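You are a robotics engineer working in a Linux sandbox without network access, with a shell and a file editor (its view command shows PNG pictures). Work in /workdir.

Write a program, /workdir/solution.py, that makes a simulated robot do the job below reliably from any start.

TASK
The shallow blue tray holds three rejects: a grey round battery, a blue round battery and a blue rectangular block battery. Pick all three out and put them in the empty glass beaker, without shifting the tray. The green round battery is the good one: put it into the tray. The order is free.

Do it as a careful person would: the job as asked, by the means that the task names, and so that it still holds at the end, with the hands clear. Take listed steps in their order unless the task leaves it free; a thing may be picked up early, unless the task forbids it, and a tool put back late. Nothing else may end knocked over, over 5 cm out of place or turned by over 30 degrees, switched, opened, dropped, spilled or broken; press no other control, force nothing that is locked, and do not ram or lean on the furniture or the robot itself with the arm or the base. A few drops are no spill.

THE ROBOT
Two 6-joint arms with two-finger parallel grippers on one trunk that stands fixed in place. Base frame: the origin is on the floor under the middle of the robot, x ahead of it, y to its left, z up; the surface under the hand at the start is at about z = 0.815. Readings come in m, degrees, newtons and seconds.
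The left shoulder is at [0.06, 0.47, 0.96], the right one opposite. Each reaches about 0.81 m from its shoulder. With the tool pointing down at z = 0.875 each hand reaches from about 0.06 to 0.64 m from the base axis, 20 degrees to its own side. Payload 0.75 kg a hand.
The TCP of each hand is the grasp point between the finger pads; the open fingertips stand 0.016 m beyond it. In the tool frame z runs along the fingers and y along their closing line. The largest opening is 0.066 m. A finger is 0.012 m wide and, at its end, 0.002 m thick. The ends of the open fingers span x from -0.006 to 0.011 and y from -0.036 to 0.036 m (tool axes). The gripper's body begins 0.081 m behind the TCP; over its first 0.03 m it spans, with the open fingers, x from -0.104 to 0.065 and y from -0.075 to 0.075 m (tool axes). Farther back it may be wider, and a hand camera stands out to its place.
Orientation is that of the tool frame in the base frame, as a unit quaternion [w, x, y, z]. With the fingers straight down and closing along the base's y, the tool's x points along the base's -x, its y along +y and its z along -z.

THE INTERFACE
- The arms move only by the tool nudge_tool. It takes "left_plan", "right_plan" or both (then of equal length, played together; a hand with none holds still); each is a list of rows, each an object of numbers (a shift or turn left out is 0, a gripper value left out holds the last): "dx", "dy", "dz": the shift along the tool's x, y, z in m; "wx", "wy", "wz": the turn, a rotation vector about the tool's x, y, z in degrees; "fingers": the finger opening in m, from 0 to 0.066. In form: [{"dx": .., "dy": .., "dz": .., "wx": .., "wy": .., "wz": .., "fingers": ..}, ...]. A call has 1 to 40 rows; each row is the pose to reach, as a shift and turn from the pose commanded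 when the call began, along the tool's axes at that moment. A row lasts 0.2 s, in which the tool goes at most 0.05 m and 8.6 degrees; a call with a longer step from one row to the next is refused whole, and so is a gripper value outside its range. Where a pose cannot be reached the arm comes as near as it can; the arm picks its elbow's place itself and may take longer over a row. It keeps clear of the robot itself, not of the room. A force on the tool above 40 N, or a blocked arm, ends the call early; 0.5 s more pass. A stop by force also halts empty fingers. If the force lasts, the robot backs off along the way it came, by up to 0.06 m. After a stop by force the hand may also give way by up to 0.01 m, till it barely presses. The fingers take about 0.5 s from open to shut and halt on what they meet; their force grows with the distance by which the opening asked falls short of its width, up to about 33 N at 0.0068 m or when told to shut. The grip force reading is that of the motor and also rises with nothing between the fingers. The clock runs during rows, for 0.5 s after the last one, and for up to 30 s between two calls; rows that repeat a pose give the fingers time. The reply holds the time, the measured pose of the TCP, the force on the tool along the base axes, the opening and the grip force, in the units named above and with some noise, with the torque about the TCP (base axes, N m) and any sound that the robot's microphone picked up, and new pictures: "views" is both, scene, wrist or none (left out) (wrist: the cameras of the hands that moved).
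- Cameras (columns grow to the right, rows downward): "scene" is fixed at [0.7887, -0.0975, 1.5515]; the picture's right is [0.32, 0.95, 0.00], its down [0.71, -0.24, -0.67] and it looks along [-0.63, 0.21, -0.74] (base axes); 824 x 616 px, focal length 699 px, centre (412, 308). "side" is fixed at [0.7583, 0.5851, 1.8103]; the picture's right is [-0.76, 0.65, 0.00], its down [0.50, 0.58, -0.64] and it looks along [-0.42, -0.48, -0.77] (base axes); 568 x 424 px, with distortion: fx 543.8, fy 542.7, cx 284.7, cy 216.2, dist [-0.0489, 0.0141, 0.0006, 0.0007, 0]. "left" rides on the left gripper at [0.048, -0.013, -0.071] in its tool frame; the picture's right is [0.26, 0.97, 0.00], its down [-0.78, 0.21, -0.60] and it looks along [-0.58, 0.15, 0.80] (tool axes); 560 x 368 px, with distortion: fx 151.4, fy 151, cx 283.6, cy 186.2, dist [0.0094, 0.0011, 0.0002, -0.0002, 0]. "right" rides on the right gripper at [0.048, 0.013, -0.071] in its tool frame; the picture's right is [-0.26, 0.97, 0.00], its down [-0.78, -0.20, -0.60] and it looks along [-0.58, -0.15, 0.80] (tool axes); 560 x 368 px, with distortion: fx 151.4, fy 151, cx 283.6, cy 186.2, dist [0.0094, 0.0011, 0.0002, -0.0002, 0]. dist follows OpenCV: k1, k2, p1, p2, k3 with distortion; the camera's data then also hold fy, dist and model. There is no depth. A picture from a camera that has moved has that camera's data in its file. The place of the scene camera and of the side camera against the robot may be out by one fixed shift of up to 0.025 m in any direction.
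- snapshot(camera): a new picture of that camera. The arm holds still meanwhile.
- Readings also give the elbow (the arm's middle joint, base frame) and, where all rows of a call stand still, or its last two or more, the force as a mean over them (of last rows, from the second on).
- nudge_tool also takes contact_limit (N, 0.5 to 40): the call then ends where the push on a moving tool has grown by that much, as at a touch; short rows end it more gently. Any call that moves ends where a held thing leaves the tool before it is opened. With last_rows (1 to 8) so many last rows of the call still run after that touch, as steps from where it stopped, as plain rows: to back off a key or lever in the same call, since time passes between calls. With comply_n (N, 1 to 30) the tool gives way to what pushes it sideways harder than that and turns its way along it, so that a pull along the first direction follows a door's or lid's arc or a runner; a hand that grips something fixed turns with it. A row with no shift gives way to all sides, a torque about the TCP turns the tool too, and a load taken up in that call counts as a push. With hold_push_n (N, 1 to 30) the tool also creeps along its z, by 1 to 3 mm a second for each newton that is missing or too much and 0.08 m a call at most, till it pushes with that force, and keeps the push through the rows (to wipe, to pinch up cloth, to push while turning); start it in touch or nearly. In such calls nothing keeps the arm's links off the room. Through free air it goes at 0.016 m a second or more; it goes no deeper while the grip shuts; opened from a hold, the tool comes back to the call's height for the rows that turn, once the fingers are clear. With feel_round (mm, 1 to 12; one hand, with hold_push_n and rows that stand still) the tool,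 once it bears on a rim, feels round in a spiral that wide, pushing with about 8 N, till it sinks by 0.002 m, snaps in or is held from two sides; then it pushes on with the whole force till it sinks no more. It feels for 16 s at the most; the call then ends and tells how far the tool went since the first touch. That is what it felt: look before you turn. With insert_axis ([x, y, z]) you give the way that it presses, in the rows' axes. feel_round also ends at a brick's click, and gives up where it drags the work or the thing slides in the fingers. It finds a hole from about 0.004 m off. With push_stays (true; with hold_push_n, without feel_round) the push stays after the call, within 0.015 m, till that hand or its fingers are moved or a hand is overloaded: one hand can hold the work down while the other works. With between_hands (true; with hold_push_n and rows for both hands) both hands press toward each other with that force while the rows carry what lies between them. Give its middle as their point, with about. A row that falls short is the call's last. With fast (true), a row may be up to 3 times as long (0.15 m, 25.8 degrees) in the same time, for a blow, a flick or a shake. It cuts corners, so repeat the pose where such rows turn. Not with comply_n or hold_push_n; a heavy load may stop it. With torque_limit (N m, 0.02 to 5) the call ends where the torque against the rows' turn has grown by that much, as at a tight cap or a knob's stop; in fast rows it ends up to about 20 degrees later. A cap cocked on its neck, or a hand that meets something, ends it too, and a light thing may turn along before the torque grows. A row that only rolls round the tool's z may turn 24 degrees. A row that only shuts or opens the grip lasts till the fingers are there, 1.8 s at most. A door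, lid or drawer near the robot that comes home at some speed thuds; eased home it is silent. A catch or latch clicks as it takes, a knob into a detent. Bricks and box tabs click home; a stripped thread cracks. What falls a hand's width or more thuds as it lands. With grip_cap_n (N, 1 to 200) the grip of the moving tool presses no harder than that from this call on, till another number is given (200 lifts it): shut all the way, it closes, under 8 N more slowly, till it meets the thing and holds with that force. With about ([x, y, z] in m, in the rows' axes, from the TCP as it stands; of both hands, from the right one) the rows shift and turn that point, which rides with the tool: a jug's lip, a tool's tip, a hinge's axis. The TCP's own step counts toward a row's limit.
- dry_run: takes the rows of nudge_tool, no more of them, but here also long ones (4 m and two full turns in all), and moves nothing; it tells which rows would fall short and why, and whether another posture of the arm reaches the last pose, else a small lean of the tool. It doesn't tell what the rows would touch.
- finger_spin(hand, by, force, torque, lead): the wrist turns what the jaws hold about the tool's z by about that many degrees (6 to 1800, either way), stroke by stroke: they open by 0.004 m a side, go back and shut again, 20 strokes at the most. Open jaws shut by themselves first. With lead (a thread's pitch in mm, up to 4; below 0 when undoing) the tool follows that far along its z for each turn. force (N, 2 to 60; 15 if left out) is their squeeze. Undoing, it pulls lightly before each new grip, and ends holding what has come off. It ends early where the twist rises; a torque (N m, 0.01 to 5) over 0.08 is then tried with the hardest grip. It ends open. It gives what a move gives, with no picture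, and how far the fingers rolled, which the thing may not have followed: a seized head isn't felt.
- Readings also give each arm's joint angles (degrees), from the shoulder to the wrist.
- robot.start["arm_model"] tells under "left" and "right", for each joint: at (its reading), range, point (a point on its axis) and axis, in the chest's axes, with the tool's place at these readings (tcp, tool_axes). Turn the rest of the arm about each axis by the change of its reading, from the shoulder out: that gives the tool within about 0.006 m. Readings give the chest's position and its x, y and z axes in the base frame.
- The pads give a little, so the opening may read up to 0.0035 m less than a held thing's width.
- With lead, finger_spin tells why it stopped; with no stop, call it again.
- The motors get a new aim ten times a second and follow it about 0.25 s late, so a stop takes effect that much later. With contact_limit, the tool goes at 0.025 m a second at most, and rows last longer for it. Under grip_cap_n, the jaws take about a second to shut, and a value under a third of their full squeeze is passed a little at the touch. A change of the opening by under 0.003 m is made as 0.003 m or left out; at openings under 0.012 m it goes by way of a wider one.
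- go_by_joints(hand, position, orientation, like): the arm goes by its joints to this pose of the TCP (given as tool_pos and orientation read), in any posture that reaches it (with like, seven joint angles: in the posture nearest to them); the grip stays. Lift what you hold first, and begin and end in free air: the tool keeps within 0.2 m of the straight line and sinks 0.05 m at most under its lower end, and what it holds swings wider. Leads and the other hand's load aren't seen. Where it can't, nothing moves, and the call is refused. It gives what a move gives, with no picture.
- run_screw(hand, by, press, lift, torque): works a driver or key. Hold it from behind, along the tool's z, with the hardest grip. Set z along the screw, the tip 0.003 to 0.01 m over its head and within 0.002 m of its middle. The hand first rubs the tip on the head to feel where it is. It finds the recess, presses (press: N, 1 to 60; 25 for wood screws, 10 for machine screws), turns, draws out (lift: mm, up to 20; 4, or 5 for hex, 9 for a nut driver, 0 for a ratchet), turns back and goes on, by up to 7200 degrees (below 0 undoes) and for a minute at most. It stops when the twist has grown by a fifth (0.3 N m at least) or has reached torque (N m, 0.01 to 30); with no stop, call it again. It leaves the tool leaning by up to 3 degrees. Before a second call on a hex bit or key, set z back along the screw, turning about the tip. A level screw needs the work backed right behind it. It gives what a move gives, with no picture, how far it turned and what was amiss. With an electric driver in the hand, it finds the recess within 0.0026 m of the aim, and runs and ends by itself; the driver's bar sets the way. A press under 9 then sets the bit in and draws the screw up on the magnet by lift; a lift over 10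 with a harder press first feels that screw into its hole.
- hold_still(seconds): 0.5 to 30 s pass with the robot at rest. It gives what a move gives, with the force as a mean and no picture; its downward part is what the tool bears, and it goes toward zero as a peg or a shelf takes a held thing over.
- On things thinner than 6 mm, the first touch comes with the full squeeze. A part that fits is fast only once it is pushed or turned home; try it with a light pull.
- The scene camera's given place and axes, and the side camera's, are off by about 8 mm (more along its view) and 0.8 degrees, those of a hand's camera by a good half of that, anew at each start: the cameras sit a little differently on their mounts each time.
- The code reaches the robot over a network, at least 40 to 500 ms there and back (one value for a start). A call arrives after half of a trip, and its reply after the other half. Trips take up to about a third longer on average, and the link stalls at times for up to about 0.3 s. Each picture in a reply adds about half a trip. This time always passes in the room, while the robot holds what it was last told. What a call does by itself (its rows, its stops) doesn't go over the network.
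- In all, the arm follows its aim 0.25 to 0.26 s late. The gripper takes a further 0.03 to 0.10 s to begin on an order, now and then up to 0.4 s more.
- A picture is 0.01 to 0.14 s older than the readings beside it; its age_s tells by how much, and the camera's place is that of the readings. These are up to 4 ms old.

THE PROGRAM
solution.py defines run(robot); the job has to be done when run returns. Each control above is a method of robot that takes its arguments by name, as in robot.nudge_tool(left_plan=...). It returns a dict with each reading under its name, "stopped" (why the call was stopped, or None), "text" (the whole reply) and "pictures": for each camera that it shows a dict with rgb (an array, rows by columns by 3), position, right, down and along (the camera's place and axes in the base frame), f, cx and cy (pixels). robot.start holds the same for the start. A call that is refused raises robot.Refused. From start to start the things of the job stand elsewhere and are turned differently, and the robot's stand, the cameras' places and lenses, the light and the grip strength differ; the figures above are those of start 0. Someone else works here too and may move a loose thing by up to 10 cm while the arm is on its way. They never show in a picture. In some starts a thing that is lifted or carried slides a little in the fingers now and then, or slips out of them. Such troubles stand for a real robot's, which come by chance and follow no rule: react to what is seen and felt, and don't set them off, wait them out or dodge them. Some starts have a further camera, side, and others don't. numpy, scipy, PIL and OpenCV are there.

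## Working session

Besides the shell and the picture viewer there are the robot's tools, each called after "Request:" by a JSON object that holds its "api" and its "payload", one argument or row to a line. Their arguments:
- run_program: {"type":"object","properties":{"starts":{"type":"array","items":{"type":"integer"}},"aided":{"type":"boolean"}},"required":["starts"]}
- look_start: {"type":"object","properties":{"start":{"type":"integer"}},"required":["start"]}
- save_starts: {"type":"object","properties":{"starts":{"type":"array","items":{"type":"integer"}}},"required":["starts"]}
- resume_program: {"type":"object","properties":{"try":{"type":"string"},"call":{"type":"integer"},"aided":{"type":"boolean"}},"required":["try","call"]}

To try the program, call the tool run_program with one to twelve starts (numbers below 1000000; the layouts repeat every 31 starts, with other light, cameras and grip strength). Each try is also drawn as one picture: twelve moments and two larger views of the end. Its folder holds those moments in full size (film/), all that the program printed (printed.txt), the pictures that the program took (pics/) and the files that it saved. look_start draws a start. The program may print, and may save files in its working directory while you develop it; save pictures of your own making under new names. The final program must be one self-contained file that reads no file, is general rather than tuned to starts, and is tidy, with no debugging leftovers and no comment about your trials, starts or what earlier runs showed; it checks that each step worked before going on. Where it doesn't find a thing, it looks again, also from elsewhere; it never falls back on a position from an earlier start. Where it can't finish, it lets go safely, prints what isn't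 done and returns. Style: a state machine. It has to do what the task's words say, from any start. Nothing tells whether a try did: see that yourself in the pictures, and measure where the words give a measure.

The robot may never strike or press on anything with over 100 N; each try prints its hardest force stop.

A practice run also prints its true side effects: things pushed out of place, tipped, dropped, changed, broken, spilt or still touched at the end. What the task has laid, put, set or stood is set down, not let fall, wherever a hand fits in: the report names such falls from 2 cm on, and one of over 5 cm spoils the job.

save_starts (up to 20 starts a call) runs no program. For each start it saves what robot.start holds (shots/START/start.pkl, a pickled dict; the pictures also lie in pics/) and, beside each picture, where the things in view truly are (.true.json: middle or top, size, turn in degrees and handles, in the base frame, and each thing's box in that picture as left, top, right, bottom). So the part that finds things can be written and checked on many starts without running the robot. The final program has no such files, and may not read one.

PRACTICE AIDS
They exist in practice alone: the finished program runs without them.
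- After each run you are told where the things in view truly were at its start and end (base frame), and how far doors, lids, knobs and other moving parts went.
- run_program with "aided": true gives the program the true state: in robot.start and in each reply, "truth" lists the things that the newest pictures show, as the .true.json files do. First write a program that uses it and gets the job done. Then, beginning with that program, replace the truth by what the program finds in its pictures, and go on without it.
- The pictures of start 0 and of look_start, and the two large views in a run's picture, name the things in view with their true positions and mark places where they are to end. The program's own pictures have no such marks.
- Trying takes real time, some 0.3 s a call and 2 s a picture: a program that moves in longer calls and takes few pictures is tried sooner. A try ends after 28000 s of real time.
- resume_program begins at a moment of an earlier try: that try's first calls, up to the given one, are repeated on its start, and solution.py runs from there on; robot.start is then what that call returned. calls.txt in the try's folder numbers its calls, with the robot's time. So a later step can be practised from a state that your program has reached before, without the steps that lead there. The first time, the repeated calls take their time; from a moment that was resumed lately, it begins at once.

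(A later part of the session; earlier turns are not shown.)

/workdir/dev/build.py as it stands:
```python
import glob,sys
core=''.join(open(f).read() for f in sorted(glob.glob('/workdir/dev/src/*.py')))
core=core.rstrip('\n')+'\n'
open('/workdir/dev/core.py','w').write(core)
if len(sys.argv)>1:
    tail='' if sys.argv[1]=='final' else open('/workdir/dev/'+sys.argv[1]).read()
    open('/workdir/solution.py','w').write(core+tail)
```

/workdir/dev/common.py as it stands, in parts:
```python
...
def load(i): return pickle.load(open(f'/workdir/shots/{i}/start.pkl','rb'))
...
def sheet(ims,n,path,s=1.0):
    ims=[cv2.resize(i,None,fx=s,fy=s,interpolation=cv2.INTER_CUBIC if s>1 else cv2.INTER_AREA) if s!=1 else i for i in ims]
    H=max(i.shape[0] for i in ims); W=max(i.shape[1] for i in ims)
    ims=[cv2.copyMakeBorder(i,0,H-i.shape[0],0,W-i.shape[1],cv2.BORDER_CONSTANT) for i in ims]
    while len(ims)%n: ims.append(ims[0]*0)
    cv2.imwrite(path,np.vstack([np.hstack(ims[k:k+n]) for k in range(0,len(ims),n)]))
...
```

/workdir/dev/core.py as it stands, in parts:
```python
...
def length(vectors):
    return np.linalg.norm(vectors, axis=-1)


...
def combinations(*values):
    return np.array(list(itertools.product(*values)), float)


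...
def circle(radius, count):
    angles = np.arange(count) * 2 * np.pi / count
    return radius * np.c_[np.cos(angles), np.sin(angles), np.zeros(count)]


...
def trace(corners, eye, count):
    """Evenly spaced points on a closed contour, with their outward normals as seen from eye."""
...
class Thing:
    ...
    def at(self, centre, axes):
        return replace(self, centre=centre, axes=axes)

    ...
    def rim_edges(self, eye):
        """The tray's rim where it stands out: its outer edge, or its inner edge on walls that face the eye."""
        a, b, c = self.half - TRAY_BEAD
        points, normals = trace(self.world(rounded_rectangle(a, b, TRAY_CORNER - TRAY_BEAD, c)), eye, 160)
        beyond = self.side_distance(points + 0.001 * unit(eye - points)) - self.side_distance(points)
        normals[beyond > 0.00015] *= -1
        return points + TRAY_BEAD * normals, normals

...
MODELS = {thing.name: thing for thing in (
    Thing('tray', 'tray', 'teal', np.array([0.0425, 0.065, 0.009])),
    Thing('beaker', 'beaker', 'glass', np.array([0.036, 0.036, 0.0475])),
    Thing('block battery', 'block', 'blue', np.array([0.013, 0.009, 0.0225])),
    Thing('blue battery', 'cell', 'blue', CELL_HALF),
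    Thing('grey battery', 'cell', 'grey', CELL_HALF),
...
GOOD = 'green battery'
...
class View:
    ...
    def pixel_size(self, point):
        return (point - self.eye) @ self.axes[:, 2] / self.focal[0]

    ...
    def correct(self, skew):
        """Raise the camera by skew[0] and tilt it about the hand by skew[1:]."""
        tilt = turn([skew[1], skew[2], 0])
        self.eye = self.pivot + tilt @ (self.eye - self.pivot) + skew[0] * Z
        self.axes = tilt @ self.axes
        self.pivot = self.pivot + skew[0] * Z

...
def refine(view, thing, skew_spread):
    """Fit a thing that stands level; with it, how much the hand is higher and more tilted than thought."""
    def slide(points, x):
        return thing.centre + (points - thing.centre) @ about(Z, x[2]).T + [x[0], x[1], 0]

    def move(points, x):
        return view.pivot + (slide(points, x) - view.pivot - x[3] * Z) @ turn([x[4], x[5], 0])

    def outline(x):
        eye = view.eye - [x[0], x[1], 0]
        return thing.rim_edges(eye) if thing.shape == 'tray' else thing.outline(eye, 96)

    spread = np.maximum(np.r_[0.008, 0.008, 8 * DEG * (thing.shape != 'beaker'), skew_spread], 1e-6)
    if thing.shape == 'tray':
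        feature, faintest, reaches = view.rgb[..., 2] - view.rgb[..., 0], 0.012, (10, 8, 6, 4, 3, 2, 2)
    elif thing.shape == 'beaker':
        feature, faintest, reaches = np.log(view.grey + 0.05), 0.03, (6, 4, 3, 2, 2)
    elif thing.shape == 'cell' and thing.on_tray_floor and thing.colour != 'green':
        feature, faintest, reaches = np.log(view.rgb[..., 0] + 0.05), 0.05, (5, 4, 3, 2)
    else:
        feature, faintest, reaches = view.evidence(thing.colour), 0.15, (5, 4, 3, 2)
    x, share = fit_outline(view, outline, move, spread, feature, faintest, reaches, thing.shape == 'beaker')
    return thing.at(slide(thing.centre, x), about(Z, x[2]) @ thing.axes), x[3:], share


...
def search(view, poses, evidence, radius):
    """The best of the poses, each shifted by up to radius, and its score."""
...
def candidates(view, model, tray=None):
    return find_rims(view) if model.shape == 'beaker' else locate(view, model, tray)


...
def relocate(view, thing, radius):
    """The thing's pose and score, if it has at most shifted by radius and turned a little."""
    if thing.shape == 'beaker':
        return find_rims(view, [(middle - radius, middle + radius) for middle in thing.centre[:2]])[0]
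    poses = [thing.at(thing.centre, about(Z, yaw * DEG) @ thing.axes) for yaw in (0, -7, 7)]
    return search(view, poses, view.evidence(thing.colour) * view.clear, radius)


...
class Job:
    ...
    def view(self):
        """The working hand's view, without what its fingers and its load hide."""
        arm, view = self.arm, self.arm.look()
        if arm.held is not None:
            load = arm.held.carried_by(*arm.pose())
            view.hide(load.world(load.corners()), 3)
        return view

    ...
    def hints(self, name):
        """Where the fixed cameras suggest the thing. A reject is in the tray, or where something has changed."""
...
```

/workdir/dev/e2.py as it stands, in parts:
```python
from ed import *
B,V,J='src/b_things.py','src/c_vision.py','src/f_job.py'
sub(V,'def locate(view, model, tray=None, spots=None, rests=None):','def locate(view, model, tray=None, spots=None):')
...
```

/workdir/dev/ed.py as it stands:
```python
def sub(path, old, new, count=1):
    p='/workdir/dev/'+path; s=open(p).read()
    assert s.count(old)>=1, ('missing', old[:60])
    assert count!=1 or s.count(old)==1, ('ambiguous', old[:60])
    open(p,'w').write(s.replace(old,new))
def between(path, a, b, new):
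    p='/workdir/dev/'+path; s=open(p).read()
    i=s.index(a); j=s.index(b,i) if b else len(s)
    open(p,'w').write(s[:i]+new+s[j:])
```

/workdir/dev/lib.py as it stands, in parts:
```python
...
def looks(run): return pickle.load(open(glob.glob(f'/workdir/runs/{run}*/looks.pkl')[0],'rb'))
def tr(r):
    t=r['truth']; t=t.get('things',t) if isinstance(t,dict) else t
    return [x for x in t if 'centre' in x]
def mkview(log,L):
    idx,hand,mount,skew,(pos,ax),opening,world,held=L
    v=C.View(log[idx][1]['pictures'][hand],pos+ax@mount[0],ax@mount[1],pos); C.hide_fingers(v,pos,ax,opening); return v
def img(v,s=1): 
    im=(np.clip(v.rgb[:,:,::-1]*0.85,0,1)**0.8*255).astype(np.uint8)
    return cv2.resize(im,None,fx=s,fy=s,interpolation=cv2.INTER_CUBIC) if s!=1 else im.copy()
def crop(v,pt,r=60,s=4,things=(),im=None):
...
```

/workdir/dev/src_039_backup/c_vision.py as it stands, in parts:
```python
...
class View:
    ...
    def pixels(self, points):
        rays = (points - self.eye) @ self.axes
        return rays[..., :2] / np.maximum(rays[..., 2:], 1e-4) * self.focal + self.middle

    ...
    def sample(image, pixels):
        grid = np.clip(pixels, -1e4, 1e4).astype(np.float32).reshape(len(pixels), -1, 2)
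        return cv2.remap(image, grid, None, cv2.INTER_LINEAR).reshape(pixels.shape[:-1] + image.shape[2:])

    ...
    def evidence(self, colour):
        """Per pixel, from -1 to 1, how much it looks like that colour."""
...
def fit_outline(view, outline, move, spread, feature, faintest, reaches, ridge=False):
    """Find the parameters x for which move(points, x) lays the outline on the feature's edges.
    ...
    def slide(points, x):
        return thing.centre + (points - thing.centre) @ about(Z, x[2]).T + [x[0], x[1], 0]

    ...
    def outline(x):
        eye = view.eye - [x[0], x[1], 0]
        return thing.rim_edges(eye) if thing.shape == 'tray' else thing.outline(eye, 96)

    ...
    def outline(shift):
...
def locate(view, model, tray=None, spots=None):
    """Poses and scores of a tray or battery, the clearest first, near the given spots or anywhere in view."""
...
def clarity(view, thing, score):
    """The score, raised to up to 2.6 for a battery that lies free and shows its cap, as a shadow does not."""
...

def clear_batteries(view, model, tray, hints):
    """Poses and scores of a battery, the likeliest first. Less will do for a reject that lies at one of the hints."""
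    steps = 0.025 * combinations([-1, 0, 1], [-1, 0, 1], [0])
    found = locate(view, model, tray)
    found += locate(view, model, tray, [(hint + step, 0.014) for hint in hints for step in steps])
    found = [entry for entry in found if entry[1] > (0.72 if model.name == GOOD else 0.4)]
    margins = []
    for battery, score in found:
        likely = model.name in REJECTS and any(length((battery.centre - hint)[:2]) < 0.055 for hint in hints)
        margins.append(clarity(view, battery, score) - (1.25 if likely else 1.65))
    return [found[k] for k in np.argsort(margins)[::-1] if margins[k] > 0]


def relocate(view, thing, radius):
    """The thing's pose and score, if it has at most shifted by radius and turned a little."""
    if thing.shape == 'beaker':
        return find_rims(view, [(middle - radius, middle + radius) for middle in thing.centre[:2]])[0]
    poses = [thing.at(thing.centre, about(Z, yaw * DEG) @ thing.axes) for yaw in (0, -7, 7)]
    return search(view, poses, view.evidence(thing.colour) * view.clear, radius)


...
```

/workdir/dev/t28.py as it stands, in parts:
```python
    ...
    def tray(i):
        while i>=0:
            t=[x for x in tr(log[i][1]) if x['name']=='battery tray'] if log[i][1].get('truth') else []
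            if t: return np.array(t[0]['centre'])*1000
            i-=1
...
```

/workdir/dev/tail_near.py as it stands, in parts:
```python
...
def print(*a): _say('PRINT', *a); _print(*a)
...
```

View /workdir/out/a.png

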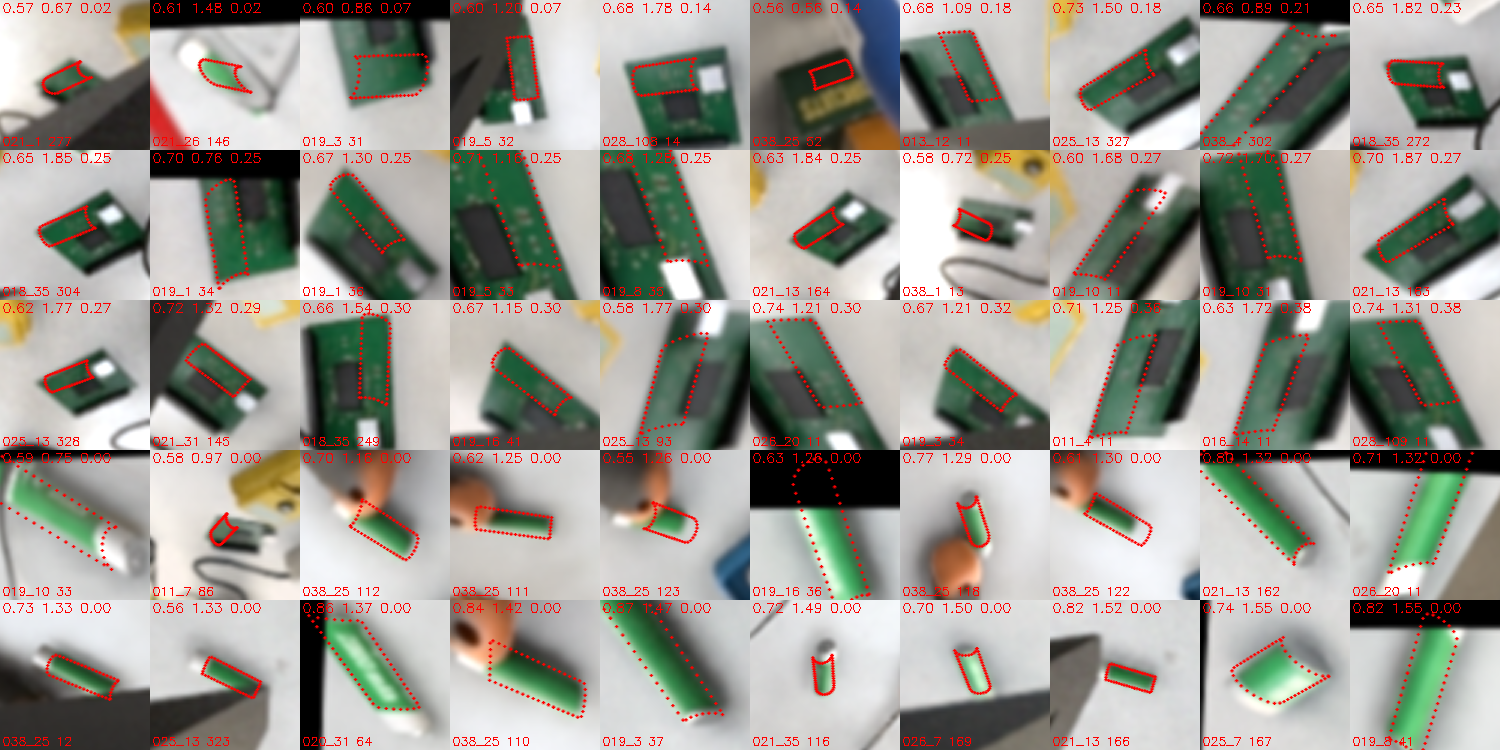

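```bash
cd /workdir/dev; cat ed.py; python - <<'E'
p='src/c_vision.py'; s=open(p).read()
a=s.index('def clear_batteries'); b=s.index('def relocate')
s=s[:a]+'''def overflow(view, thing):
    """The share of the thing's surroundings that has its colour too, as on a larger thing of that colour."""
    points, normals = thing.outline(view.eye, 28)
    around = view.pixels(np.vstack([points + gap * normals for gap in (0.008, 0.012)]))
    return np.mean(view.sample(view.evidence(thing.colour) * view.clear, around) > 0)


def clear_batteries(view, model, tray, hints):
    """Poses and scores of a battery, the likeliest first.

    The good one is told by its colour. Much else is grey or blue, so a reject must be very clear away from the hints.
    """
    steps = 0.025 * combinations([-1, 0, 1], [-1, 0, 1], [0])
    found = locate(view, model, tray)
    found += locate(view, model, tray, [(hint + step, 0.014) for hint in hints for step in steps])
    found = [entry for entry in found if entry[1] > 0.4]
    if model.name == GOOD:
        found = [(battery, score) for battery, score in found if score - 0.5 * overflow(view, battery) > 0.68]
    margins = []
    for battery, score in found:
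        likely = model.name == GOOD or any(length((battery.centre - hint)[:2]) < 0.055 for hint in hints)
        margins.append(clarity(view, battery, score) - (1.25 if likely else 1.65))
    return [found[k] for k in np.argsort(margins)[::-1] if margins[k] > 0]


'''+s[b:]
open(p,'w').write(s)
E
cat tail_resume.py | tail -15; sed -n 100,106p /workdir/runs/038_start25/calls.txt | cut -c1-150; sed -n 58,128p /workdir/runs/038_start25/trace.txt | cut -c1-170
```

```text
def sub(path, old, new, count=1):
    p='/workdir/dev/'+path; s=open(p).read()
    assert s.count(old)>=1, ('missing', old[:60])
    assert count!=1 or s.count(old)==1, ('ambiguous', old[:60])
    open(p,'w').write(s.replace(old,new))
def between(path, a, b, new):
    p='/workdir/dev/'+path; s=open(p).read()
    i=s.index(a); j=s.index(b,i) if b else len(s)
    open(p,'w').write(s[:i]+new+s[j:])
    except Exception: print(_tb.format_exc())
    open('trace.txt', 'w').write('\n'.join(_TXT) + '\n'); _pk.dump(_LOG, open('log.pkl', 'wb')); _pk.dump(_LOOKS, open('looks.pkl', 'wb'))

_MODEL = {"left": {"at": [59.79, 12.18, 0.0, 62.78, 0.05, 105.69, 59.7], "range": [[-175.0, 175.0], [-104.0, 70.0], [0.0, 0.0], [2.0, 178.0], [-175.0, 175.0], [-105.0, 126.0], [-175.0, 175.0]], "point": [[0.06, 0.47, -0.048], [0.06, 0.47, 0.0], [0.06, 0.47, 0.0], [0.1211, 0.365, 0.2807], [0.2183, 0.1981, 0.3326], [0.2669, 0.1146, 0.3586], [0.2662, 0.1156, 0.2538]], "axis": [[0.0, 0.0, -1.0], [0.8642, 0.5032, 0.0], [0.0, 0.0, 0.0], [0.8642, 0.5032, 0.0], [-0.4859, 0.8346, -0.2596], [0.8643, 0.503, -0.0008], [0.0063, -0.0093, 0.9999]], "slides": [False, False, False, False, False, False, False], "tcp": [0.2657, 0.1165, 0.1588], "tool_axes": [[-1.0, 0.0011, 0.0055], [0.0011, 1.0, 0.0093], [-0.0055, 0.0093, -0.9999]]}, "right": {"at":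 [60.47, 18.08, 0.0, 58.73, 0.0, 103.95, 60.47], "range": [[-175.0, 175.0], [-104.0, 70.0], [0.0, 0.0], [2.0, 178.0], [-175.0, 175.0], [-105.0, 126.0], [-175.0, 175.0]], "point": [[0.06, -0.47, -0.0481], [0.06, -0.47, 0.0], [0.06, -0.47, 0.0], [0.1338, -0.3397, 0.2667], [0.2298, -0.1703, 0.3123], [0.2778, -0.0856, 0.3352], [0.2771, -0.0868, 0.2304]], "axis": [[0.0, 0.0, 1.0], [-0.8701, 0.4929, 0.0], [0.0, 0.0, 0.0], [-0.8701, 0.4929, 0.0], [0.4799, 0.8471, 0.2282], [-0.8701, 0.4929, 0.0001], [-0.0066, -0.0115, -0.9999]], "slides": [False, False, False, False, False, False, False], "tcp": [0.2765, -0.0879, 0.1354], "tool_axes": [[-1.0, 0.0009, 0.0058], [0.0008, 0.9999, -0.0116], [-0.0058, -0.0115, -0.9999]]}}
_run2 = run
def run(robot):
    s = robot.start
    s.setdefault('arm_model', _MODEL); s.setdefault('chest position', [-0.0001, 0.0001, 0.96])
    s['pictures'] = {n: robot.snapshot(camera=n)['pictures'][n] for n in ('scene', 'side', 'left', 'right')}
    init = Job.__init__
    def _init(j, r): init(j, r); j.to_do = [GOOD]
    Job.__init__ = _init
    _run2(robot)
_wrap(Job, 'note_clutter', lambda r, j, v, n, p: _say('  clutter', None if j.world[n].clutter is None else _mm(j.world[n].clutter.side_distance(j.world[n].world(j.world[n].corners())).min())))
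_wrap(Clutter, 'lowered', lambda r, c: _say('  lowered', _mm(c.top - TABLE - 0.006)))
100 220.3 s nudge_tool
101 221.6 s nudge_tool
102 222.9 s nudge_tool
103 224.1 s nudge_tool
104 225.1 s go_by_joints
105 227.6 s nudge_tool
106 228.6 s go_by_joints
[52] == SURVEY -> CHOOSE right green battery t 120 w 0.066  
[52] == CHOOSE -> APPROACH right green battery t 120 w 0.066 cost 19.8 lean 36 roll -4 
[54]   travel right [594. -15. 895.] miss [-2.1 -1.2 -2.3] lag [ 0.12 -0.4  -1.02 -0.34 -0.49  0.55] [1 1 0 0 0 1]
[54]   refine green battery [589.7  -9.7 822. ] 130.7 moved [3.  1.4] skew [4.7 0.  0. ] share 0.64
[54]   accept green battery 0.69 True armskew [-2.3 -0.   0. ]
[56] == APPROACH -> GRASP right green battery t 130 w 0.0591  
[57]   creep 0.028 off [ 3.9  2.7 32.2] lean 0.3 lag [ 0.25 -0.27 -0.83 -0.64  0.08  0.69] [1 1 0 0 0 1]
[57]   refine green battery [590.3 -10.2 822. ] 131.7 moved [ 0.6 -0.5] skew [0.8 0.  0. ] share 0.69
[57]   accept green battery 0.73 True armskew [-1.4 -0.   0. ]
[58]   creep 0.012 off [ 2.3  1.5 11.8] lean 1.4 lag [ 0.2  -0.3  -0.88 -0.32  0.31  0.41] [1 1 0 0 0 1]
[58]   refine green battery [591.3 -10.5 822. ] 130.3 moved [ 1.1 -0.4] skew [ 0.4 -0.  -0. ] share 0.66
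[58]   accept green battery 0.68 True armskew [-1. -0.  0.]
[58]   line_up True off [ 1.3  1.9 12.2] lag [ 0.2  -0.3  -0.88 -0.32  0.31  0.41] [1 1 0 0 0 1]
[71]   sink left 3.4 off [1.1 2.  3.5] lag [-2.2 -0.3] STUCK
[76]   lift lag [ 0.03 -3.61  0.56 -0.03 -0.83  0.17] () 
[76] PRINT Setback: the fingers missed the green battery
[76] == GRASP -> SURVEY right green battery t 159 w 0.0584  [('battery', [0.54, 0.1, 0.824]), ('lab bea', [0.342, 0.03, 0.862])]
[78]   travel right [ 280. -423. 1085.] miss [-1.7  0.6  5.9] lag [-0.34 -1.03  0.1   0.07  0.29 -0.43] [0 0 1 1 1 0]
[81]   travel left [509. 151. 996.] miss [-0.2  0.7  0.5] lag [-0.23 -0.3  -0.89  0.07  0.11 -0.41] [0 1 0 0 1 0]
[81]   refine tray [531.5  99.  824. ] -1.9 moved [3.  0.6] skew [-4.  -0.2 -0.3] share 1.0
[81]   accept tray 0.75 True armskew [-2.3 -0.6  0.2]
[83]   travel left [ 345.   77. 1029.] miss [ 0.4 -0.1 -1.3] lag [-0.08 -2.47 -0.55 -0.32 -0.05  0.02] [0 0 0 0 1 0]
[83]   refine beaker [333.6  30.  862.5] -0.0 moved [-0.2 -1.2] skew [1.9 0.  0. ] share 0.93
[83]   accept beaker 0.78 True armskew [-0.4 -0.6  0.2]
[84]   travel left [ 280.  423. 1085.] miss [-1.7 -0.3  5.6] lag [ 0.39 -1.17  0.14  0.01  0.14  0.63] [1 0 1 1 1 1]
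[85]   travel right [ 539. -127.  978.] miss [ 0.1 -0.3  1.6] lag [ 0.07 -1.92 -0.36  0.35  0.05 -0.14] [1 0 1 1 0 0]
[85]   refine green battery [591.1 -32.5 822. ] -63.7 moved [-0.7 -2.2] skew [-4.1 -0.   0. ] share 0.8
[85]   accept green battery 0.83 True armskew [-5.1 -0.   0. ]
[85]   clutter 5.7
[85] == SURVEY -> CHOOSE right green battery t 189 w 0.0655  
[87]   travel right [ 280. -423. 1085.] miss [-0.8  0.5  5.7] lag [-0.25 -1.28  0.24 -0.19  0.28 -0.56] [0 0 1 0 1 0]
[87] == CHOOSE -> APPROACH left green battery t 197 w 0.0655 cost 27.2 lean 41 roll 21 
[88]   travel left [576. -24. 895.] miss [-1.6 -0.2 -1.3] lag [-0.02 -0.31 -1.09  0.24 -0.28 -0.54] [0 1 0 1 0 0]
[88]   refine green battery [590.4 -34.4 822. ] -65.4 moved [ 1.8 -2.4] skew [ 3.7 -0.  -0. ] share 0.7
[88]   accept green battery 0.77 True armskew [ 3.3 -0.6  0.2]
[90] == APPROACH -> GRASP left green battery t 204 w 0.0232  
[91]   creep 0.028 off [ 1.9 -2.3 28.5] lean 0.3 lag [ 0.18 -0.35 -1.07 -0.38  0.04  0.26] [1 1 0 0 0 1]
[91]   refine green battery [592.8 -35.8 822. ] -66.7 moved [ 0.4 -3.4] skew [ 1.4 -0.  -0. ] share 0.65
[91]   accept green battery 0.74 True armskew [ 4.6 -0.6  0.2]
[92]   creep 0.012 off [ 4.2 -1.4 22.2] lean 0.9 lag [ 0.02  0.33 -0.78 -0.31 -0.22 -0.24] [1 1 0 0 0 0]
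[92]   refine green battery [594.5 -37.2 822. ] -67.4 moved [-2.3 -1.4] skew [ 0.5  0.  -0. ] share 0.64
[92]   accept green battery 0.67 True armskew [ 5.1 -0.6  0.2]
[93]   line_up False off [ 5.2 -1.6 23.1] lag [-0.25 -0.07 -0.29  0.37 -0.4  -0.58] [0 1 0 1 0 0]
[94]   line_up False off [ 4.6 -0.8 22.3] lag [-0.34 -0.09 -0.25 -0.26  0.08  0.11] [0 1 0 1 1 0]
[98]   sink left 18.0 off [ 4.8 -0.9 18.2] lag [-2.2  -0.09] STUCK
[102] PRINT Setback: grasp was cut short: stopped in row 3 (left hand): the force on the tool passed its limit at 40 N (the readings are from after the stop); the command
[104]   restate left [-0.01 -1.84 -1.44 -0.13  0.55  0.19]
[104] == RECOVER -> SURVEY left green battery t 225 w 0.0232  
[106]   restate left [-0.05 -3.3   0.55 -0.2  -0.35  0.05]
[107]   travel left [ 280.  423. 1085.] miss [-2.   1.2  4.8] lag [-0.25 -1.2   0.03  0.08  0.   -0.1 ] [1 0 1 0 1 1]
[110]   travel right [ 496.  -48. 1045.] miss [ 4.5 -1.3 -4.3] lag [ 0.5  -1.41  0.27  0.2  -0.45 -0.47] [1 1 0 1 1 0]
[110]   refine tray [533.9 125.7 824. ] -1.5 moved [-9.5 14.1] skew [-13.6   2.7   2.6] share 0.8
[110]   accept tray 0.66 True armskew [-18.8   2.7   2.6]
[111]   travel right [ 346.    5. 1032.] miss [ 5.2  0.5 -6.6] lag [ 0.7  -1.42 -0.34 -0.6   0.29  0.17] [1 1 0 0 1 1]
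[111]   refine beaker [330.9  38.  862.5] -0.0 moved [0.9 3. ] skew [ 6. -0. -0.] share 0.74
[111]   accept beaker 0.67 True armskew [-12.8   2.6   2.6]
[112]   travel right [ 538.  -98. 1033.] miss [ 3.8 -1.2 -4.5] lag [ 0.23 -1.49  0.39 -0.02 -0.9  -0.21] [0 1 0 1 0 0]
[113]   travel right [ 499.  -38. 1043.] miss [ 5.3 -1.3 -7.5] lag [ 0.48 -3.24  0.39  0.26 -0.19 -0.14] [1 0 1 1 0 1]
[113]   refine tray [528.2 130.7 824. ] -1.4 moved [-5.7  5. ] skew [-5.6  0.7  1.4] share 0.75
[113]   refine tray [526.9 129.9 824. ] -1.4 moved [-3.  12.2] skew [-4.6  0.4  1.8] share 0.76
[113]   refine tray [526.9 129.9 824. ] -1.4 moved [-3.  12.2] skew [-4.6  0.4  1.8] share 0.76
[113]   accept tray 0.52 True armskew [-17.3   3.    4.4]
[114]   travel right [ 596. -105. 1062.] miss [ 2.9 -1.4 -5.3] lag [ 0.09 -1.17 -0.2   0.37 -0.56 -0.8 ] [0 1 0 1 0 0]
[115]   travel right [ 280. -423. 1085.] miss [-0.1  1.   3.7] lag [-0.08 -1.71  0.18 -0.48  0.34 -0.29] [0 0 1 0 1 1]
[116]   travel left [ 576.  286. 1005.] miss [-0.7 -0.5  0.4] lag [ 0.04 -0.44 -0.67 -0.04 -0.11 -0.02] [0 1 0 1 1 0]
[118]   travel left [460. 199. 985.] miss [ 0.  -1.2 -0.4] lag [ 0.04 -0.32 -0.3  -0.2   0.17 -0.05] [0 1 1 0 0 0]
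[120]   travel left [ 382.  118. 1001.] miss [-0.3 -1.2 -2.6] lag [-0.06 -2.35 -0.36  0.01  0.18 -0.23] [0 0 1 0 0 0]
[121]   travel left [ 280.  423. 1085.] miss [-1.3 -1.1  4.9] lag [ 0.42 -1.37  0.17 -0.09  0.11  0.44] [1 0 1 0 1 1]
[122]   travel right [ 447.  -71. 1016.] miss [ 4.1 -0.5 -2.9] lag [ 0.52 -1.38  0.35 -0.07 -0.44 -0.37] [1 1 0 1 1 0]
[123]   travel right [ 589. -194. 1043.] miss [ 2.4 -0.8 -4.9] lag [ 0.   -1.18 -0.25  0.26 -0.44 -0.29] [0 1 0 1 0 0]
[123] == SURVEY -> CHOOSE right green battery t 298 w 0.0655  
```

```bash
cd /workdir/dev; python - <<'E'
import glob,re,os,numpy as np
rows=[]
for p in sorted(glob.glob('/workdir/runs/0[23]*/trace.txt')):
    L=open(p).read().split('\n'); sb=0; first=None
    for i,l in enumerate(L):
        if 'Setback' in l: sb+=1
        m=re.search(r'refine tray \[(.*?)\].*skew \[(.*?)\] share (\S+)',l)
        if m and 'accept tray' in L[i+1] and 'True' in L[i+1]:
            c=np.array(m[1].split(),float); sk=np.array(re.search(r'armskew \[(.*?)\]',L[i+1])[1].split(),float)
            if first is None: first=c
            if 'travel' in L[i-1]: rows.append((p.split('/')[3],l.split(']')[0][1:],sb,c-first,sk,float(m[3])))
for sb in (0,1,2):
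    R=[r for r in rows if min(r[2],2)==sb]
    print(sb,len(R),'skew z pct',np.percentile([abs(r[4][0]) for r in R],[50,90,99,100]).round(1),'d',np.percentile([np.linalg.norm(r[3]) for r in R],[50,90,99,100]).round(1),'share',np.percentile([r[5] for r in R],[0,5,50]))
for r in rows:
    if abs(r[4][0])>11 or np.linalg.norm(r[3])>15: print(r[0],r[1],r[2],r[3].round(),r[4],r[5])
E
```

```text
0 147 skew z pct [2.2 5.8 7.5 8.4] d [ 0.   6.2 13.  13.7] share [0.92 0.97 1.  ]
1 104 skew z pct [1.3 4.2 6.5 7. ] d [ 4.3  8.5 13.8 14. ] share [0.71   0.9515 1.    ]
2 231 skew z pct [ 1.7  5.3 10.7 18.8] d [ 4.9 10.7 17.7 26.3] share [0.57  0.805 1.   ]
020_start35 91 3 [11. 14.  0.] [ 4.  -0.4 -4.3] 0.69
020_start35 128 5 [11. 14.  0.] [ 4.1 -0.6 -4.3] 0.69
020_start35 143 6 [12. 14.  0.] [ 3.4 -0.7 -5. ] 0.67
020_start35 158 7 [11. 14.  0.] [ 4.1 -0.5 -4.3] 0.68
024_start18 147 2 [ 2. 16.  0.] [-0.3 -0.1  2.4] 0.94
024_start18 157 2 [ 0. 17.  0.] [-3.6  0.7  3.2] 1.0
026_start20 102 2 [-3.  3.  0.] [-11.5  -2.2   0. ] 0.99
026_start20 174 2 [-3.  3.  0.] [-12.2  -2.2  -0.1] 0.96
038_start25 110 2 [ 3. 26.  0.] [-18.8   2.7   2.6] 0.8
```

```bash
cd /workdir/dev; python build.py; cat > t41.py <<'E'
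from lib import *
ims=[]
for run,i in (('038_start25',110),('020_start35',91),('024_start18',157)):
    log=pickle.load(open(f'/workdir/runs/{run}/log.pkl','rb')); LL=pickle.load(open(f'/workdir/runs/{run}/looks.pkl','rb'))
    L=[l for l in LL if l[0]==i][0]; v=mkview(log,L)
    print(run,[x['centre'] for x in tr(log[i][1]) if 'tray' in x['name']],L[3]*[1000,57.3,57.3])
    found=C.candidates(v,C.MODELS['tray']); t,s=found[0]
    g=t
    for k in range(3):
        f,sk,sh=C.refine(v,t,(0.008,3*C.DEG,3*C.DEG)); print('  ',round(s,2),t.centre*1000,f.centre*1000,sk*[1000,57.3,57.3],round(sh,2))
        if k==0: im=crop(v,g.centre,70,3,[(g,(0,255,255))]); ims.append(im)
        v.correct(sk); t=f
        if k==0:
            im=crop(v,f.centre,70,3); u=v.pixels(f.centre[None])[0].round()
            for p in v.pixels(f.rim_edges(v.eye)[0]): cv2.circle(im,tuple(((p-u+70)*3).round().astype(int)),1,(0,0,255),-1)
            ims.append(im)
        t,s=C.relocate(v,f,0.025)
sheet(ims,4,'/workdir/out/a.png',0.85)
E
python t41.py
```

```text
038_start25 [[0.54, 0.1, 0.824]] [-5.1 -0.   0. ]
   0.66 [543.4 111.6 824. ] [533.9 125.7 824. ] [-13.6   2.7   2.6] 0.8
   0.5 [533.9 113.7 824. ] [531.7 126.3 824. ] [-2.5  0.6  0.6] 0.79
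   0.5 [531.7 114.3 824. ] [530.9 126.4 824. ] [-0.2  0.1  0.2] 0.79
020_start35 [[0.49, -0.05, 0.824]] [ 2.3 -0.7 -4.5]
   0.51 [491.8 -63.5 824. ] [494.9 -60.4 824. ] [2.5 0.3 0.8] 1.0
   0.6 [494.9 -60.4 824. ] [494.9 -60.4 824. ] [0. 0. 0.] 1.0
   0.6 [494.9 -60.4 824. ] [494.9 -60.4 824. ] [ 0. -0.  0.] 1.0
024_start18 [[0.49, 0.05, 0.824]] [-0.6 -0.   2.5]
   0.81 [485.2  55.8 824. ] [485.6  57.2 824. ] [-3.   0.8  0.7] 1.0
   0.78 [485.6  57.2 824. ] [485.5  57.5 824. ] [-0.4  0.1  0. ] 1.0
   0.78 [485.5  57.5 824. ] [485.5  57.6 824. ] [-0.1  0.  -0. ] 1.0
```

View /workdir/out/a.png

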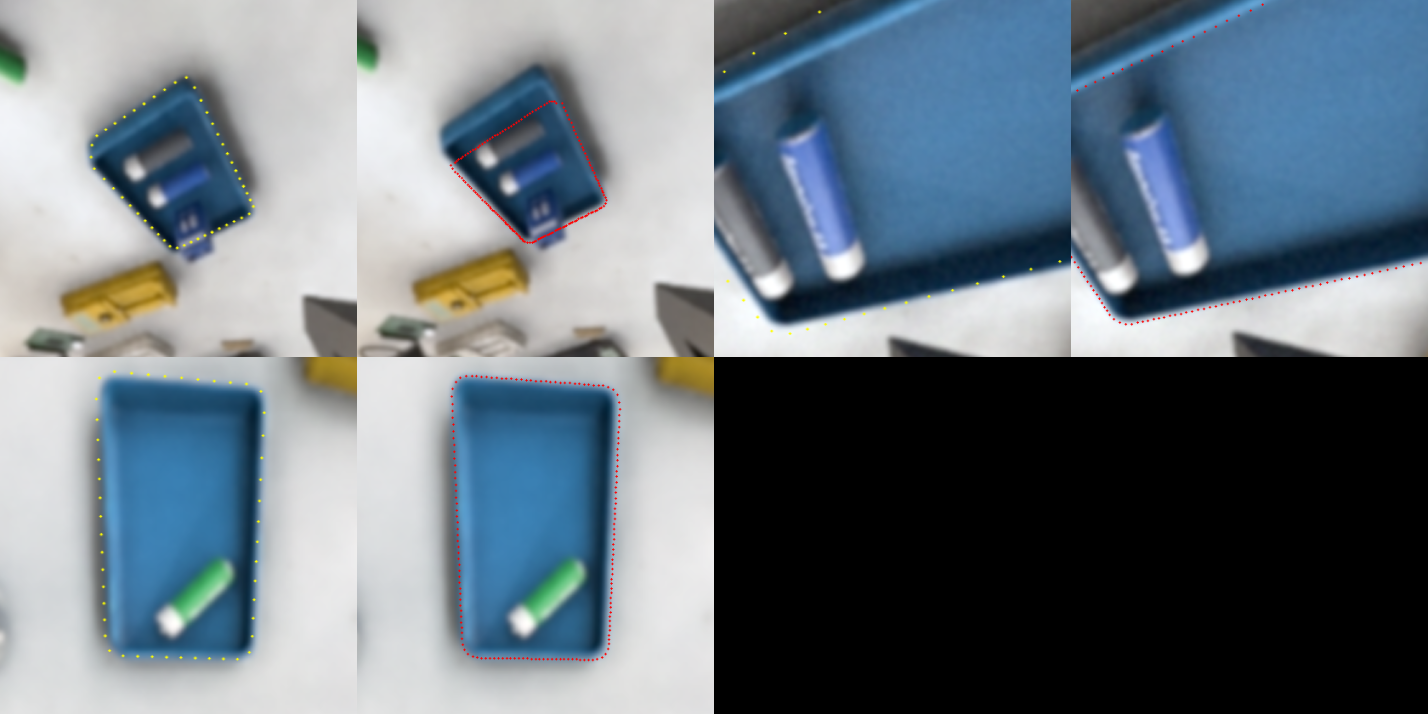

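```bash
cd /workdir/dev; cp core.py /tmp/core_old.py; python - <<'E'
from ed import *
sub('src/c_vision.py','''        feature, faintest, reaches = view.rgb[..., 2] - view.rgb[..., 0], 0.012, (10, 8, 6, 4, 3, 2, 2)
''','''        # From afar, a long reach would take in the edges of the batteries in the tray.
        longest = np.clip(round(0.01 / view.pixel_size(thing.centre)), 3, 10)
        reaches = np.minimum((10, 8, 6, 4, 3, 2, 2), longest)
        feature, faintest = view.rgb[..., 2] - view.rgb[..., 0], 0.012
''')
E
python build.py; cat > t42.py <<'E'
from lib import *
import os,sys; sys.path.insert(0,'/tmp'); import core_old as O
from multiprocessing import Pool
runs=sorted(os.path.basename(os.path.dirname(p)) for pat in ('02*','03*') for p in glob.glob(f'/workdir/runs/{pat}*/looks.pkl'))
def one(run):
    try: log=pickle.load(open(f'/workdir/runs/{run}/log.pkl','rb')); LL=pickle.load(open(f'/workdir/runs/{run}/looks.pkl','rb'))
    except Exception as e: return []
    out=[]
    for L in LL:
        idx,hand,mount,skew,(pos,ax),opening,world,held=L
        if hand not in (log[idx][1].get('pictures') or {}) or opening<0.06 or pos[2]<0.96 or held: continue
        v=mkview(log,L); f=[e for e in C.candidates(v,C.MODELS['tray']) if e[1]>0.4]
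        if not f or v.pixel_size(f[0][0].centre)<0.001: continue
        sp=(0.008,3*C.DEG,3*C.DEG)
        a,b=O.refine(v,f[0][0],sp),C.refine(v,f[0][0],sp)
        out.append((run,idx,v.pixel_size(f[0][0].centre)*1000,f[0][1],a[2],b[2],C.length(a[0].centre-b[0].centre)*1000,a[1][0]*1000,b[1][0]*1000,'tray' in world))
    return out
if __name__=='__main__':
    with Pool(2) as p: res=sum(p.map(one,runs),[])
    pickle.dump(res,open('/tmp/trayfit.pkl','wb'))
    print(len(res),'old<.9',sum(r[4]<.9 for r in res),'new<.9',sum(r[5]<.9 for r in res))
    for r in res:
        if r[6]>3 and max(r[4],r[5])>0.75: print(r[0],r[1],'px %.1f score %.2f old %.2f new %.2f d %.0f z %.0f %.0f'%r[2:9],r[9])
E
time python t42.py
```

```text
627 old<.9 333 new<.9 335
020_start35 243 px 2.3 score 0.43 old 0.45 new 0.79 d 8 z 5 7 True
025_start13 74 px 1.6 score 0.46 old 0.54 new 0.80 d 15 z 6 5 True
025_start4 84 px 2.1 score 0.57 old 0.65 new 0.77 d 29 z 2 5 True
031_start124 65 px 2.0 score 0.59 old 0.32 new 0.79 d 7 z 3 -2 True
031_start126 11 px 1.5 score 0.73 old 0.97 new 0.95 d 6 z -3 -3 False
031_start132 83 px 2.1 score 0.61 old 0.72 new 0.83 d 8 z -1 1 True
032_start141 68 px 1.7 score 0.41 old 0.76 new 0.37 d 6 z 2 2 True
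038_start1 13 px 1.9 score 0.61 old 0.81 new 0.85 d 31 z 2 -2 True
038_start25 110 px 2.0 score 0.66 old 0.80 new 0.88 d 24 z -14 -8 False
038_start25 113 px 1.9 score 0.52 old 0.76 new 0.82 d 28 z -4 -0 True
real	0m19.882s
user	0m35.492s
sys	0m3.016s
```

```bash
cd /workdir/dev; python - <<'E'
from ed import *
between('src/c_vision.py',"    if thing.shape == 'tray':\n        # From afar","    return thing.at(slide(thing.centre, x)",'''    if thing.shape == 'tray':
        # A long reach forgives a poor guess, but from afar it takes in the edges of the batteries too.
        feature, faintest = view.rgb[..., 2] - view.rgb[..., 0], 0.012
        ways = [(10, 8, 6, 4, 3, 2, 2), (4, 4, 4, 3, 2, 2)]
    elif thing.shape == 'beaker':
        feature, faintest, ways = np.log(view.grey + 0.05), 0.03, [(6, 4, 3, 2, 2)]
    elif thing.shape == 'cell' and thing.on_tray_floor and thing.colour != 'green':
        feature, faintest, ways = np.log(view.rgb[..., 0] + 0.05), 0.05, [(5, 4, 3, 2)]
    else:
        feature, faintest, ways = view.evidence(thing.colour), 0.15, [(5, 4, 3, 2)]
    fits = [fit_outline(view, outline, move, spread, feature, faintest, way, thing.shape == 'beaker') for way in ways]
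    x, share = max(fits, key=lambda fit: fit[1])
''')
E
python build.py; sed -i "s/if r\[6\]>3 and max(r\[4\],r\[5\])>0.75/if r[6]>1.5 and max(r[4],r[5])>0.75/; s/or opening<0.06 or pos\[2\]<0.96 or held: continue/: continue/; s/ or v.pixel_size(f\[0\]\[0\].centre)<0.001//" t42.py; time python t42.py
```

```text
1572 old<.9 532 new<.9 529
020_start35 243 px 2.3 score 0.43 old 0.45 new 0.79 d 8 z 5 7 True
020_start39 179 px 2.1 score 0.67 old 0.71 new 0.76 d 5 z -1 0 True
021_start1 104 px 0.8 score 0.52 old 0.83 new 0.92 d 24 z 0 0 True
025_start13 74 px 1.6 score 0.46 old 0.54 new 0.80 d 15 z 6 5 True
025_start26 111 px 1.8 score 0.62 old 0.64 new 0.80 d 6 z -6 -5 True
025_start4 84 px 2.1 score 0.57 old 0.65 new 0.77 d 29 z 2 4 True
031_start124 65 px 2.0 score 0.59 old 0.32 new 0.79 d 7 z 3 -2 True
031_start126 110 px 2.1 score 0.47 old 0.74 new 0.78 d 13 z -22 -20 True
031_start132 83 px 2.1 score 0.61 old 0.72 new 0.83 d 9 z -1 1 True
038_start1 13 px 1.9 score 0.61 old 0.81 new 0.86 d 31 z 2 -2 True
038_start25 110 px 2.0 score 0.66 old 0.80 new 0.87 d 24 z -14 -8 False
038_start25 113 px 1.9 score 0.52 old 0.76 new 0.83 d 28 z -4 -0 True
real	0m53.131s
user	1m40.422s
sys	0m2.938s
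```

```bash
cd /workdir/dev; cat > t43.py <<'E'
from lib import *
import sys; sys.path.insert(0,'/tmp'); import core_old as O, copy
ims=[]
for run,i in (('038_start25',110),('021_start1',104),('025_start4',84),('038_start1',13),('025_start13',74),('031_start132',83)):
    log=pickle.load(open(f'/workdir/runs/{run}/log.pkl','rb')); LL=pickle.load(open(f'/workdir/runs/{run}/looks.pkl','rb'))
    L=[l for l in LL if l[0]==i][0]; v0=mkview(log,L)
    t,s=C.candidates(v0,C.MODELS['tray'])[0]
    r=int(0.1/v0.pixel_size(t.centre)); sc=150/r
    u=v0.pixels(t.centre[None])[0].round(); M=np.array([[sc,0,(r-u[0])*sc],[0,sc,(r-u[1])*sc]])
    im=cv2.warpAffine(img(v0),M,(300,300),flags=cv2.INTER_CUBIC)
    for mod,col in ((O,(0,0,255)),(C,(0,255,255))):
        v=copy.deepcopy(v0); f,sk,sh=mod.refine(v,t,(0.008,3*C.DEG,3*C.DEG)); v.correct(sk)
        for p in v.pixels(f.rim_edges(v.eye)[0])[(mod is C)::2]: cv2.circle(im,tuple((M@np.r_[p,1]).round().astype(int)),1,col,-1)
    ims.append(im)
sheet(ims,3,'/workdir/out/a.png')
E
python t43.py
```

```text
(no output)
```

View /workdir/out/a.png

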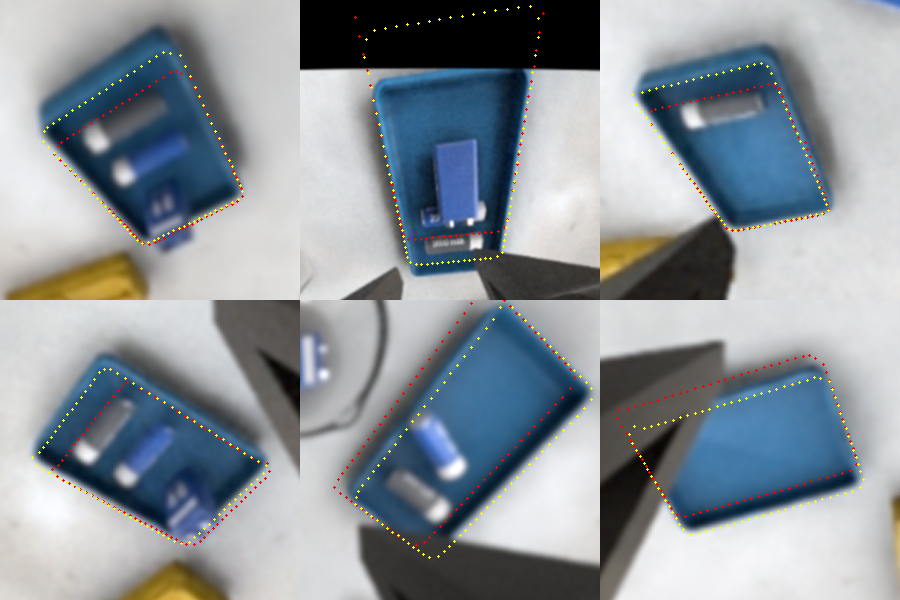

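```bash
cd /workdir/dev; python build.py tail_resume.py; ls /workdir/runs | tail -9
```

```text
037_start151
038_start1
038_start2
038_start25
038_start28
038_start29
038_start3
038_start4
038_start5
```

Request:
{"api": "resume_program", "payload": {
  "try": "038_start25",
  "call": 108
}}

```text
start 25: the program ran to its end; ended at 499 s after 131 calls; force stops 4, the hardest at 40 N; side effects: none; picture: runs/039_start25/film.png
truly, at the start (base frame, m): block battery middle [0.549, 0.137, 0.843], turned 0.0 degrees; lab beaker middle [0.342, 0.03, 0.862], turned -116.0 degrees; rechargeable battery middle [0.54, 0.066, 0.826], turned 0.0 degrees; rechargeable battery middle [0.54, 0.098, 0.826], turned 0.0 degrees; rechargeable battery middle [0.542, -0.037, 0.822], turned -77.0 degrees; battery tray top [0.54, 0.1, 0.818], turned -90.0 degrees; battery tray middle [0.54, 0.1, 0.824], turned -90.0 degrees; cross screwdriver middle [0.6, -0.13, 0.83], turned -84.0 degrees; tester spring contact middle [0.621, 0.207, 0.841], slid to -0.0 (shut 0.0, open 0.004)
truly, at the end (base frame, m): block battery middle [0.554, 0.139, 0.843], turned 3.0 degrees; lab beaker middle [0.342, 0.03, 0.862], turned -116.0 degrees; rechargeable battery middle [0.541, 0.063, 0.826], turned 0.0 degrees; rechargeable battery middle [0.541, 0.09, 0.826], turned 2.0 degrees; rechargeable battery middle [0.535, 0.116, 0.826], turned 2.0 degrees; battery tray top [0.541, 0.099, 0.818], turned -90.0 degrees; music kit middle [0.409, -0.684, 0.827], turned -90.0 degrees; spray bottle trigger middle [0.69, -0.423, 1.04], turned to -0.0 degrees (shut 0.0, open 20.0); kitchen scale tare button middle [0.614, 0.515, 0.834], slid to -0.0 (shut 0.0, open 0.002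); plywood offcut middle [0.62, 0.46, 0.818], turned -40.0 degrees; spray bottle middle [0.677, -0.389, 0.95], turned 110.0 degrees
truly, parts that move: tester spring contact slides from 0 (shut) to 4 (open) mm: -0 at the start, -0 to -0 on the way, -0 at the end; kitchen scale tare button slides from 0 (shut) to 2 (open) mm: -0 at the start, -0 to -0 on the way, -0 at the end; test key slides from 0 (shut) to 2 (open) mm: -0 at the start, -0 to -0 on the way, -0 at the end; right spring contact slides from 0 (shut) to 4 (open) mm: -0 at the start, -0 to -0 on the way, -0 at the end; left spring contact slides from 0 (shut) to 4 (open) mm: -0 at the start, -0 to -0 on the way, -0 at the end; spray bottle trigger turns from 0 (shut) to 20 (open) degrees: -0 at the start, -0 to -0 on the way, -0 at the end; charger switch turns from -12 (shut) to 12 (open) degrees: -12 at the start, -12 to -12 on the way, -12 at the end
Setback: grasp was cut short: stopped in row 3 (left hand): the force on the tool passed its limit at 40 N (the readings are from after the stop); the commanded pose is now the measured one
Setback: grasp was cut short: stopped in row 3 (left hand): the force on the tool passed its limit at 40 N (the readings are from after the stop); the commanded pose is now the measured one
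Setback: the tray is no longer where it was
Done: the three rejects are in the beaker and the green battery is in the tray.
```

```bash
cd /workdir/dev; grep "PRINT\|== \|clutter\|lowered\|STUCK\|green" /workdir/runs/039_start25/trace.txt | cut -c1-150
```

```text
[8] == PREPARE -> SURVEY right None t 246 w 0.0655  
[14]   refine green battery [591.6 -32.5 822. ] -62.3 moved [-0.9 -1.5] skew [-5.4 -0.   0. ] share 0.88
[14]   accept green battery 0.88 True armskew [-5.4 -0.   0. ]
[14]   clutter 4.0
[14] == SURVEY -> CHOOSE right None t 267 w 0.0655  
[16] == CHOOSE -> APPROACH left green battery t 274 w 0.0655 cost 14.0 lean 44 roll 15 
[17]   refine green battery [591.5 -34.  822. ] -63.9 moved [-1.6  2. ] skew [-0.7 -0.  -0. ] share 0.78
[17]   accept green battery 0.87 True armskew [ 0.4 -0.2  0.1]
[19] == APPROACH -> GRASP left green battery t 282 w 0.0336  
[20]   refine green battery [592.9 -34.8 822. ] -64.0 moved [-0.5 -0.8] skew [ 0.4 -0.  -0. ] share 0.67
[20]   accept green battery 0.77 True armskew [ 0.9 -0.2  0.1]
[21]   refine green battery [595.6 -37.2 822. ] -62.4 moved [ 0.7 -2.4] skew [ 1.2 -0.  -0. ] share 0.5
[21]   accept green battery 0.51 True armskew [ 2.1 -0.2  0.1]
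[37]   sink left 3.2 off [ 2.1 -2.1  3.3] lag [-2.2  -0.78] STUCK
[41] PRINT Setback: grasp was cut short: stopped in row 3 (left hand): the force on the tool passed its limit at 40 N (the readings are from after the
[43] == RECOVER -> SURVEY left green battery t 316 w 0.0  
[53]   refine green battery [589.4 -19.9 822. ] -69.2 moved [-0.5 -0.8] skew [-4.1 -0.   0. ] share 0.99
[53]   accept green battery 0.95 True armskew [-9.6 -0.   0. ]
[53]   clutter 2.9
[53] == SURVEY -> CHOOSE right green battery t 346 w 0.0655  
[55] == CHOOSE -> APPROACH left green battery t 353 w 0.0658 cost 9.0 lean 42 roll 5 
[56]   refine green battery [592.4 -21.6 822. ] -70.9 moved [-0.4  2.7] skew [-0.7  0.   0. ] share 0.89
[56]   accept green battery 0.89 True armskew [ 0.5 -0.6  0.5]
[58] == APPROACH -> GRASP left green battery t 360 w 0.0338  
[59]   refine green battery [594.5 -21.5 822. ] -70.7 moved [0.1 2.1] skew [1. 0. 0.] share 0.71
[59]   accept green battery 0.85 True armskew [ 1.4 -0.6  0.5]
[60]   refine green battery [597.8 -24.8 822. ] -71.2 moved [1.3 0.7] skew [ 1.6 -0.  -0. ] share 0.52
[60]   accept green battery 0.69 True armskew [ 3.1 -0.6  0.5]
[75]   sink left 3.7 off [ 1.4 -1.   3.7] lag [-2.2  -0.59] STUCK
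[78] PRINT Setback: grasp was cut short: stopped in row 3 (left hand): the force on the tool passed its limit at 40 N (the readings are from after the
[80] == RECOVER -> SURVEY left green battery t 392 w 0.0126  
[86] == SURVEY -> CARRY left green battery t 409 w 0.0126  
[87] == CARRY -> RELEASE left green battery t 417 w 0.0126 cost 0.5 lean 41 roll 0 
[95]   sink left 12.7 off [ 3.4 -4.  12.7] lag [-2.2 -0.1] STUCK
[98] PRINT Setback: the tray is no longer where it was
[98] == RELEASE -> SURVEY left green battery t 433 w 0.0126  []
[105] == SURVEY -> CARRY left green battery t 454 w 0.0126  
[106] == CARRY -> RELEASE left green battery t 459 w 0.0124 cost 0.4 lean 41 roll 0 
[119]   sink left 6.0 off [ 2.7 -1.   5.5] lag [-2.2  -0.37] STUCK
[123] == RELEASE -> VERIFY left green battery t 483 w 0.0205  []
[125]   refine green battery [534.2 116.3 825.5] -1.3 moved [-0.4  0.6] skew [-0.  0. -0.] share 0.99
[125]   accept green battery 0.98 True armskew [-7.   0.5 -1.4]
[125] == VERIFY -> CHOOSE left green battery t 492 w 0.0658  []
[125] == CHOOSE -> FINISH left green battery t 492 w 0.0658 cost 0.4 lean 41 roll 0 
[127] == FINISH -> DONE left green battery t 499 w 0.0658  
[127] PRINT Done: the three rejects are in the beaker and the green battery is in the tray.
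```

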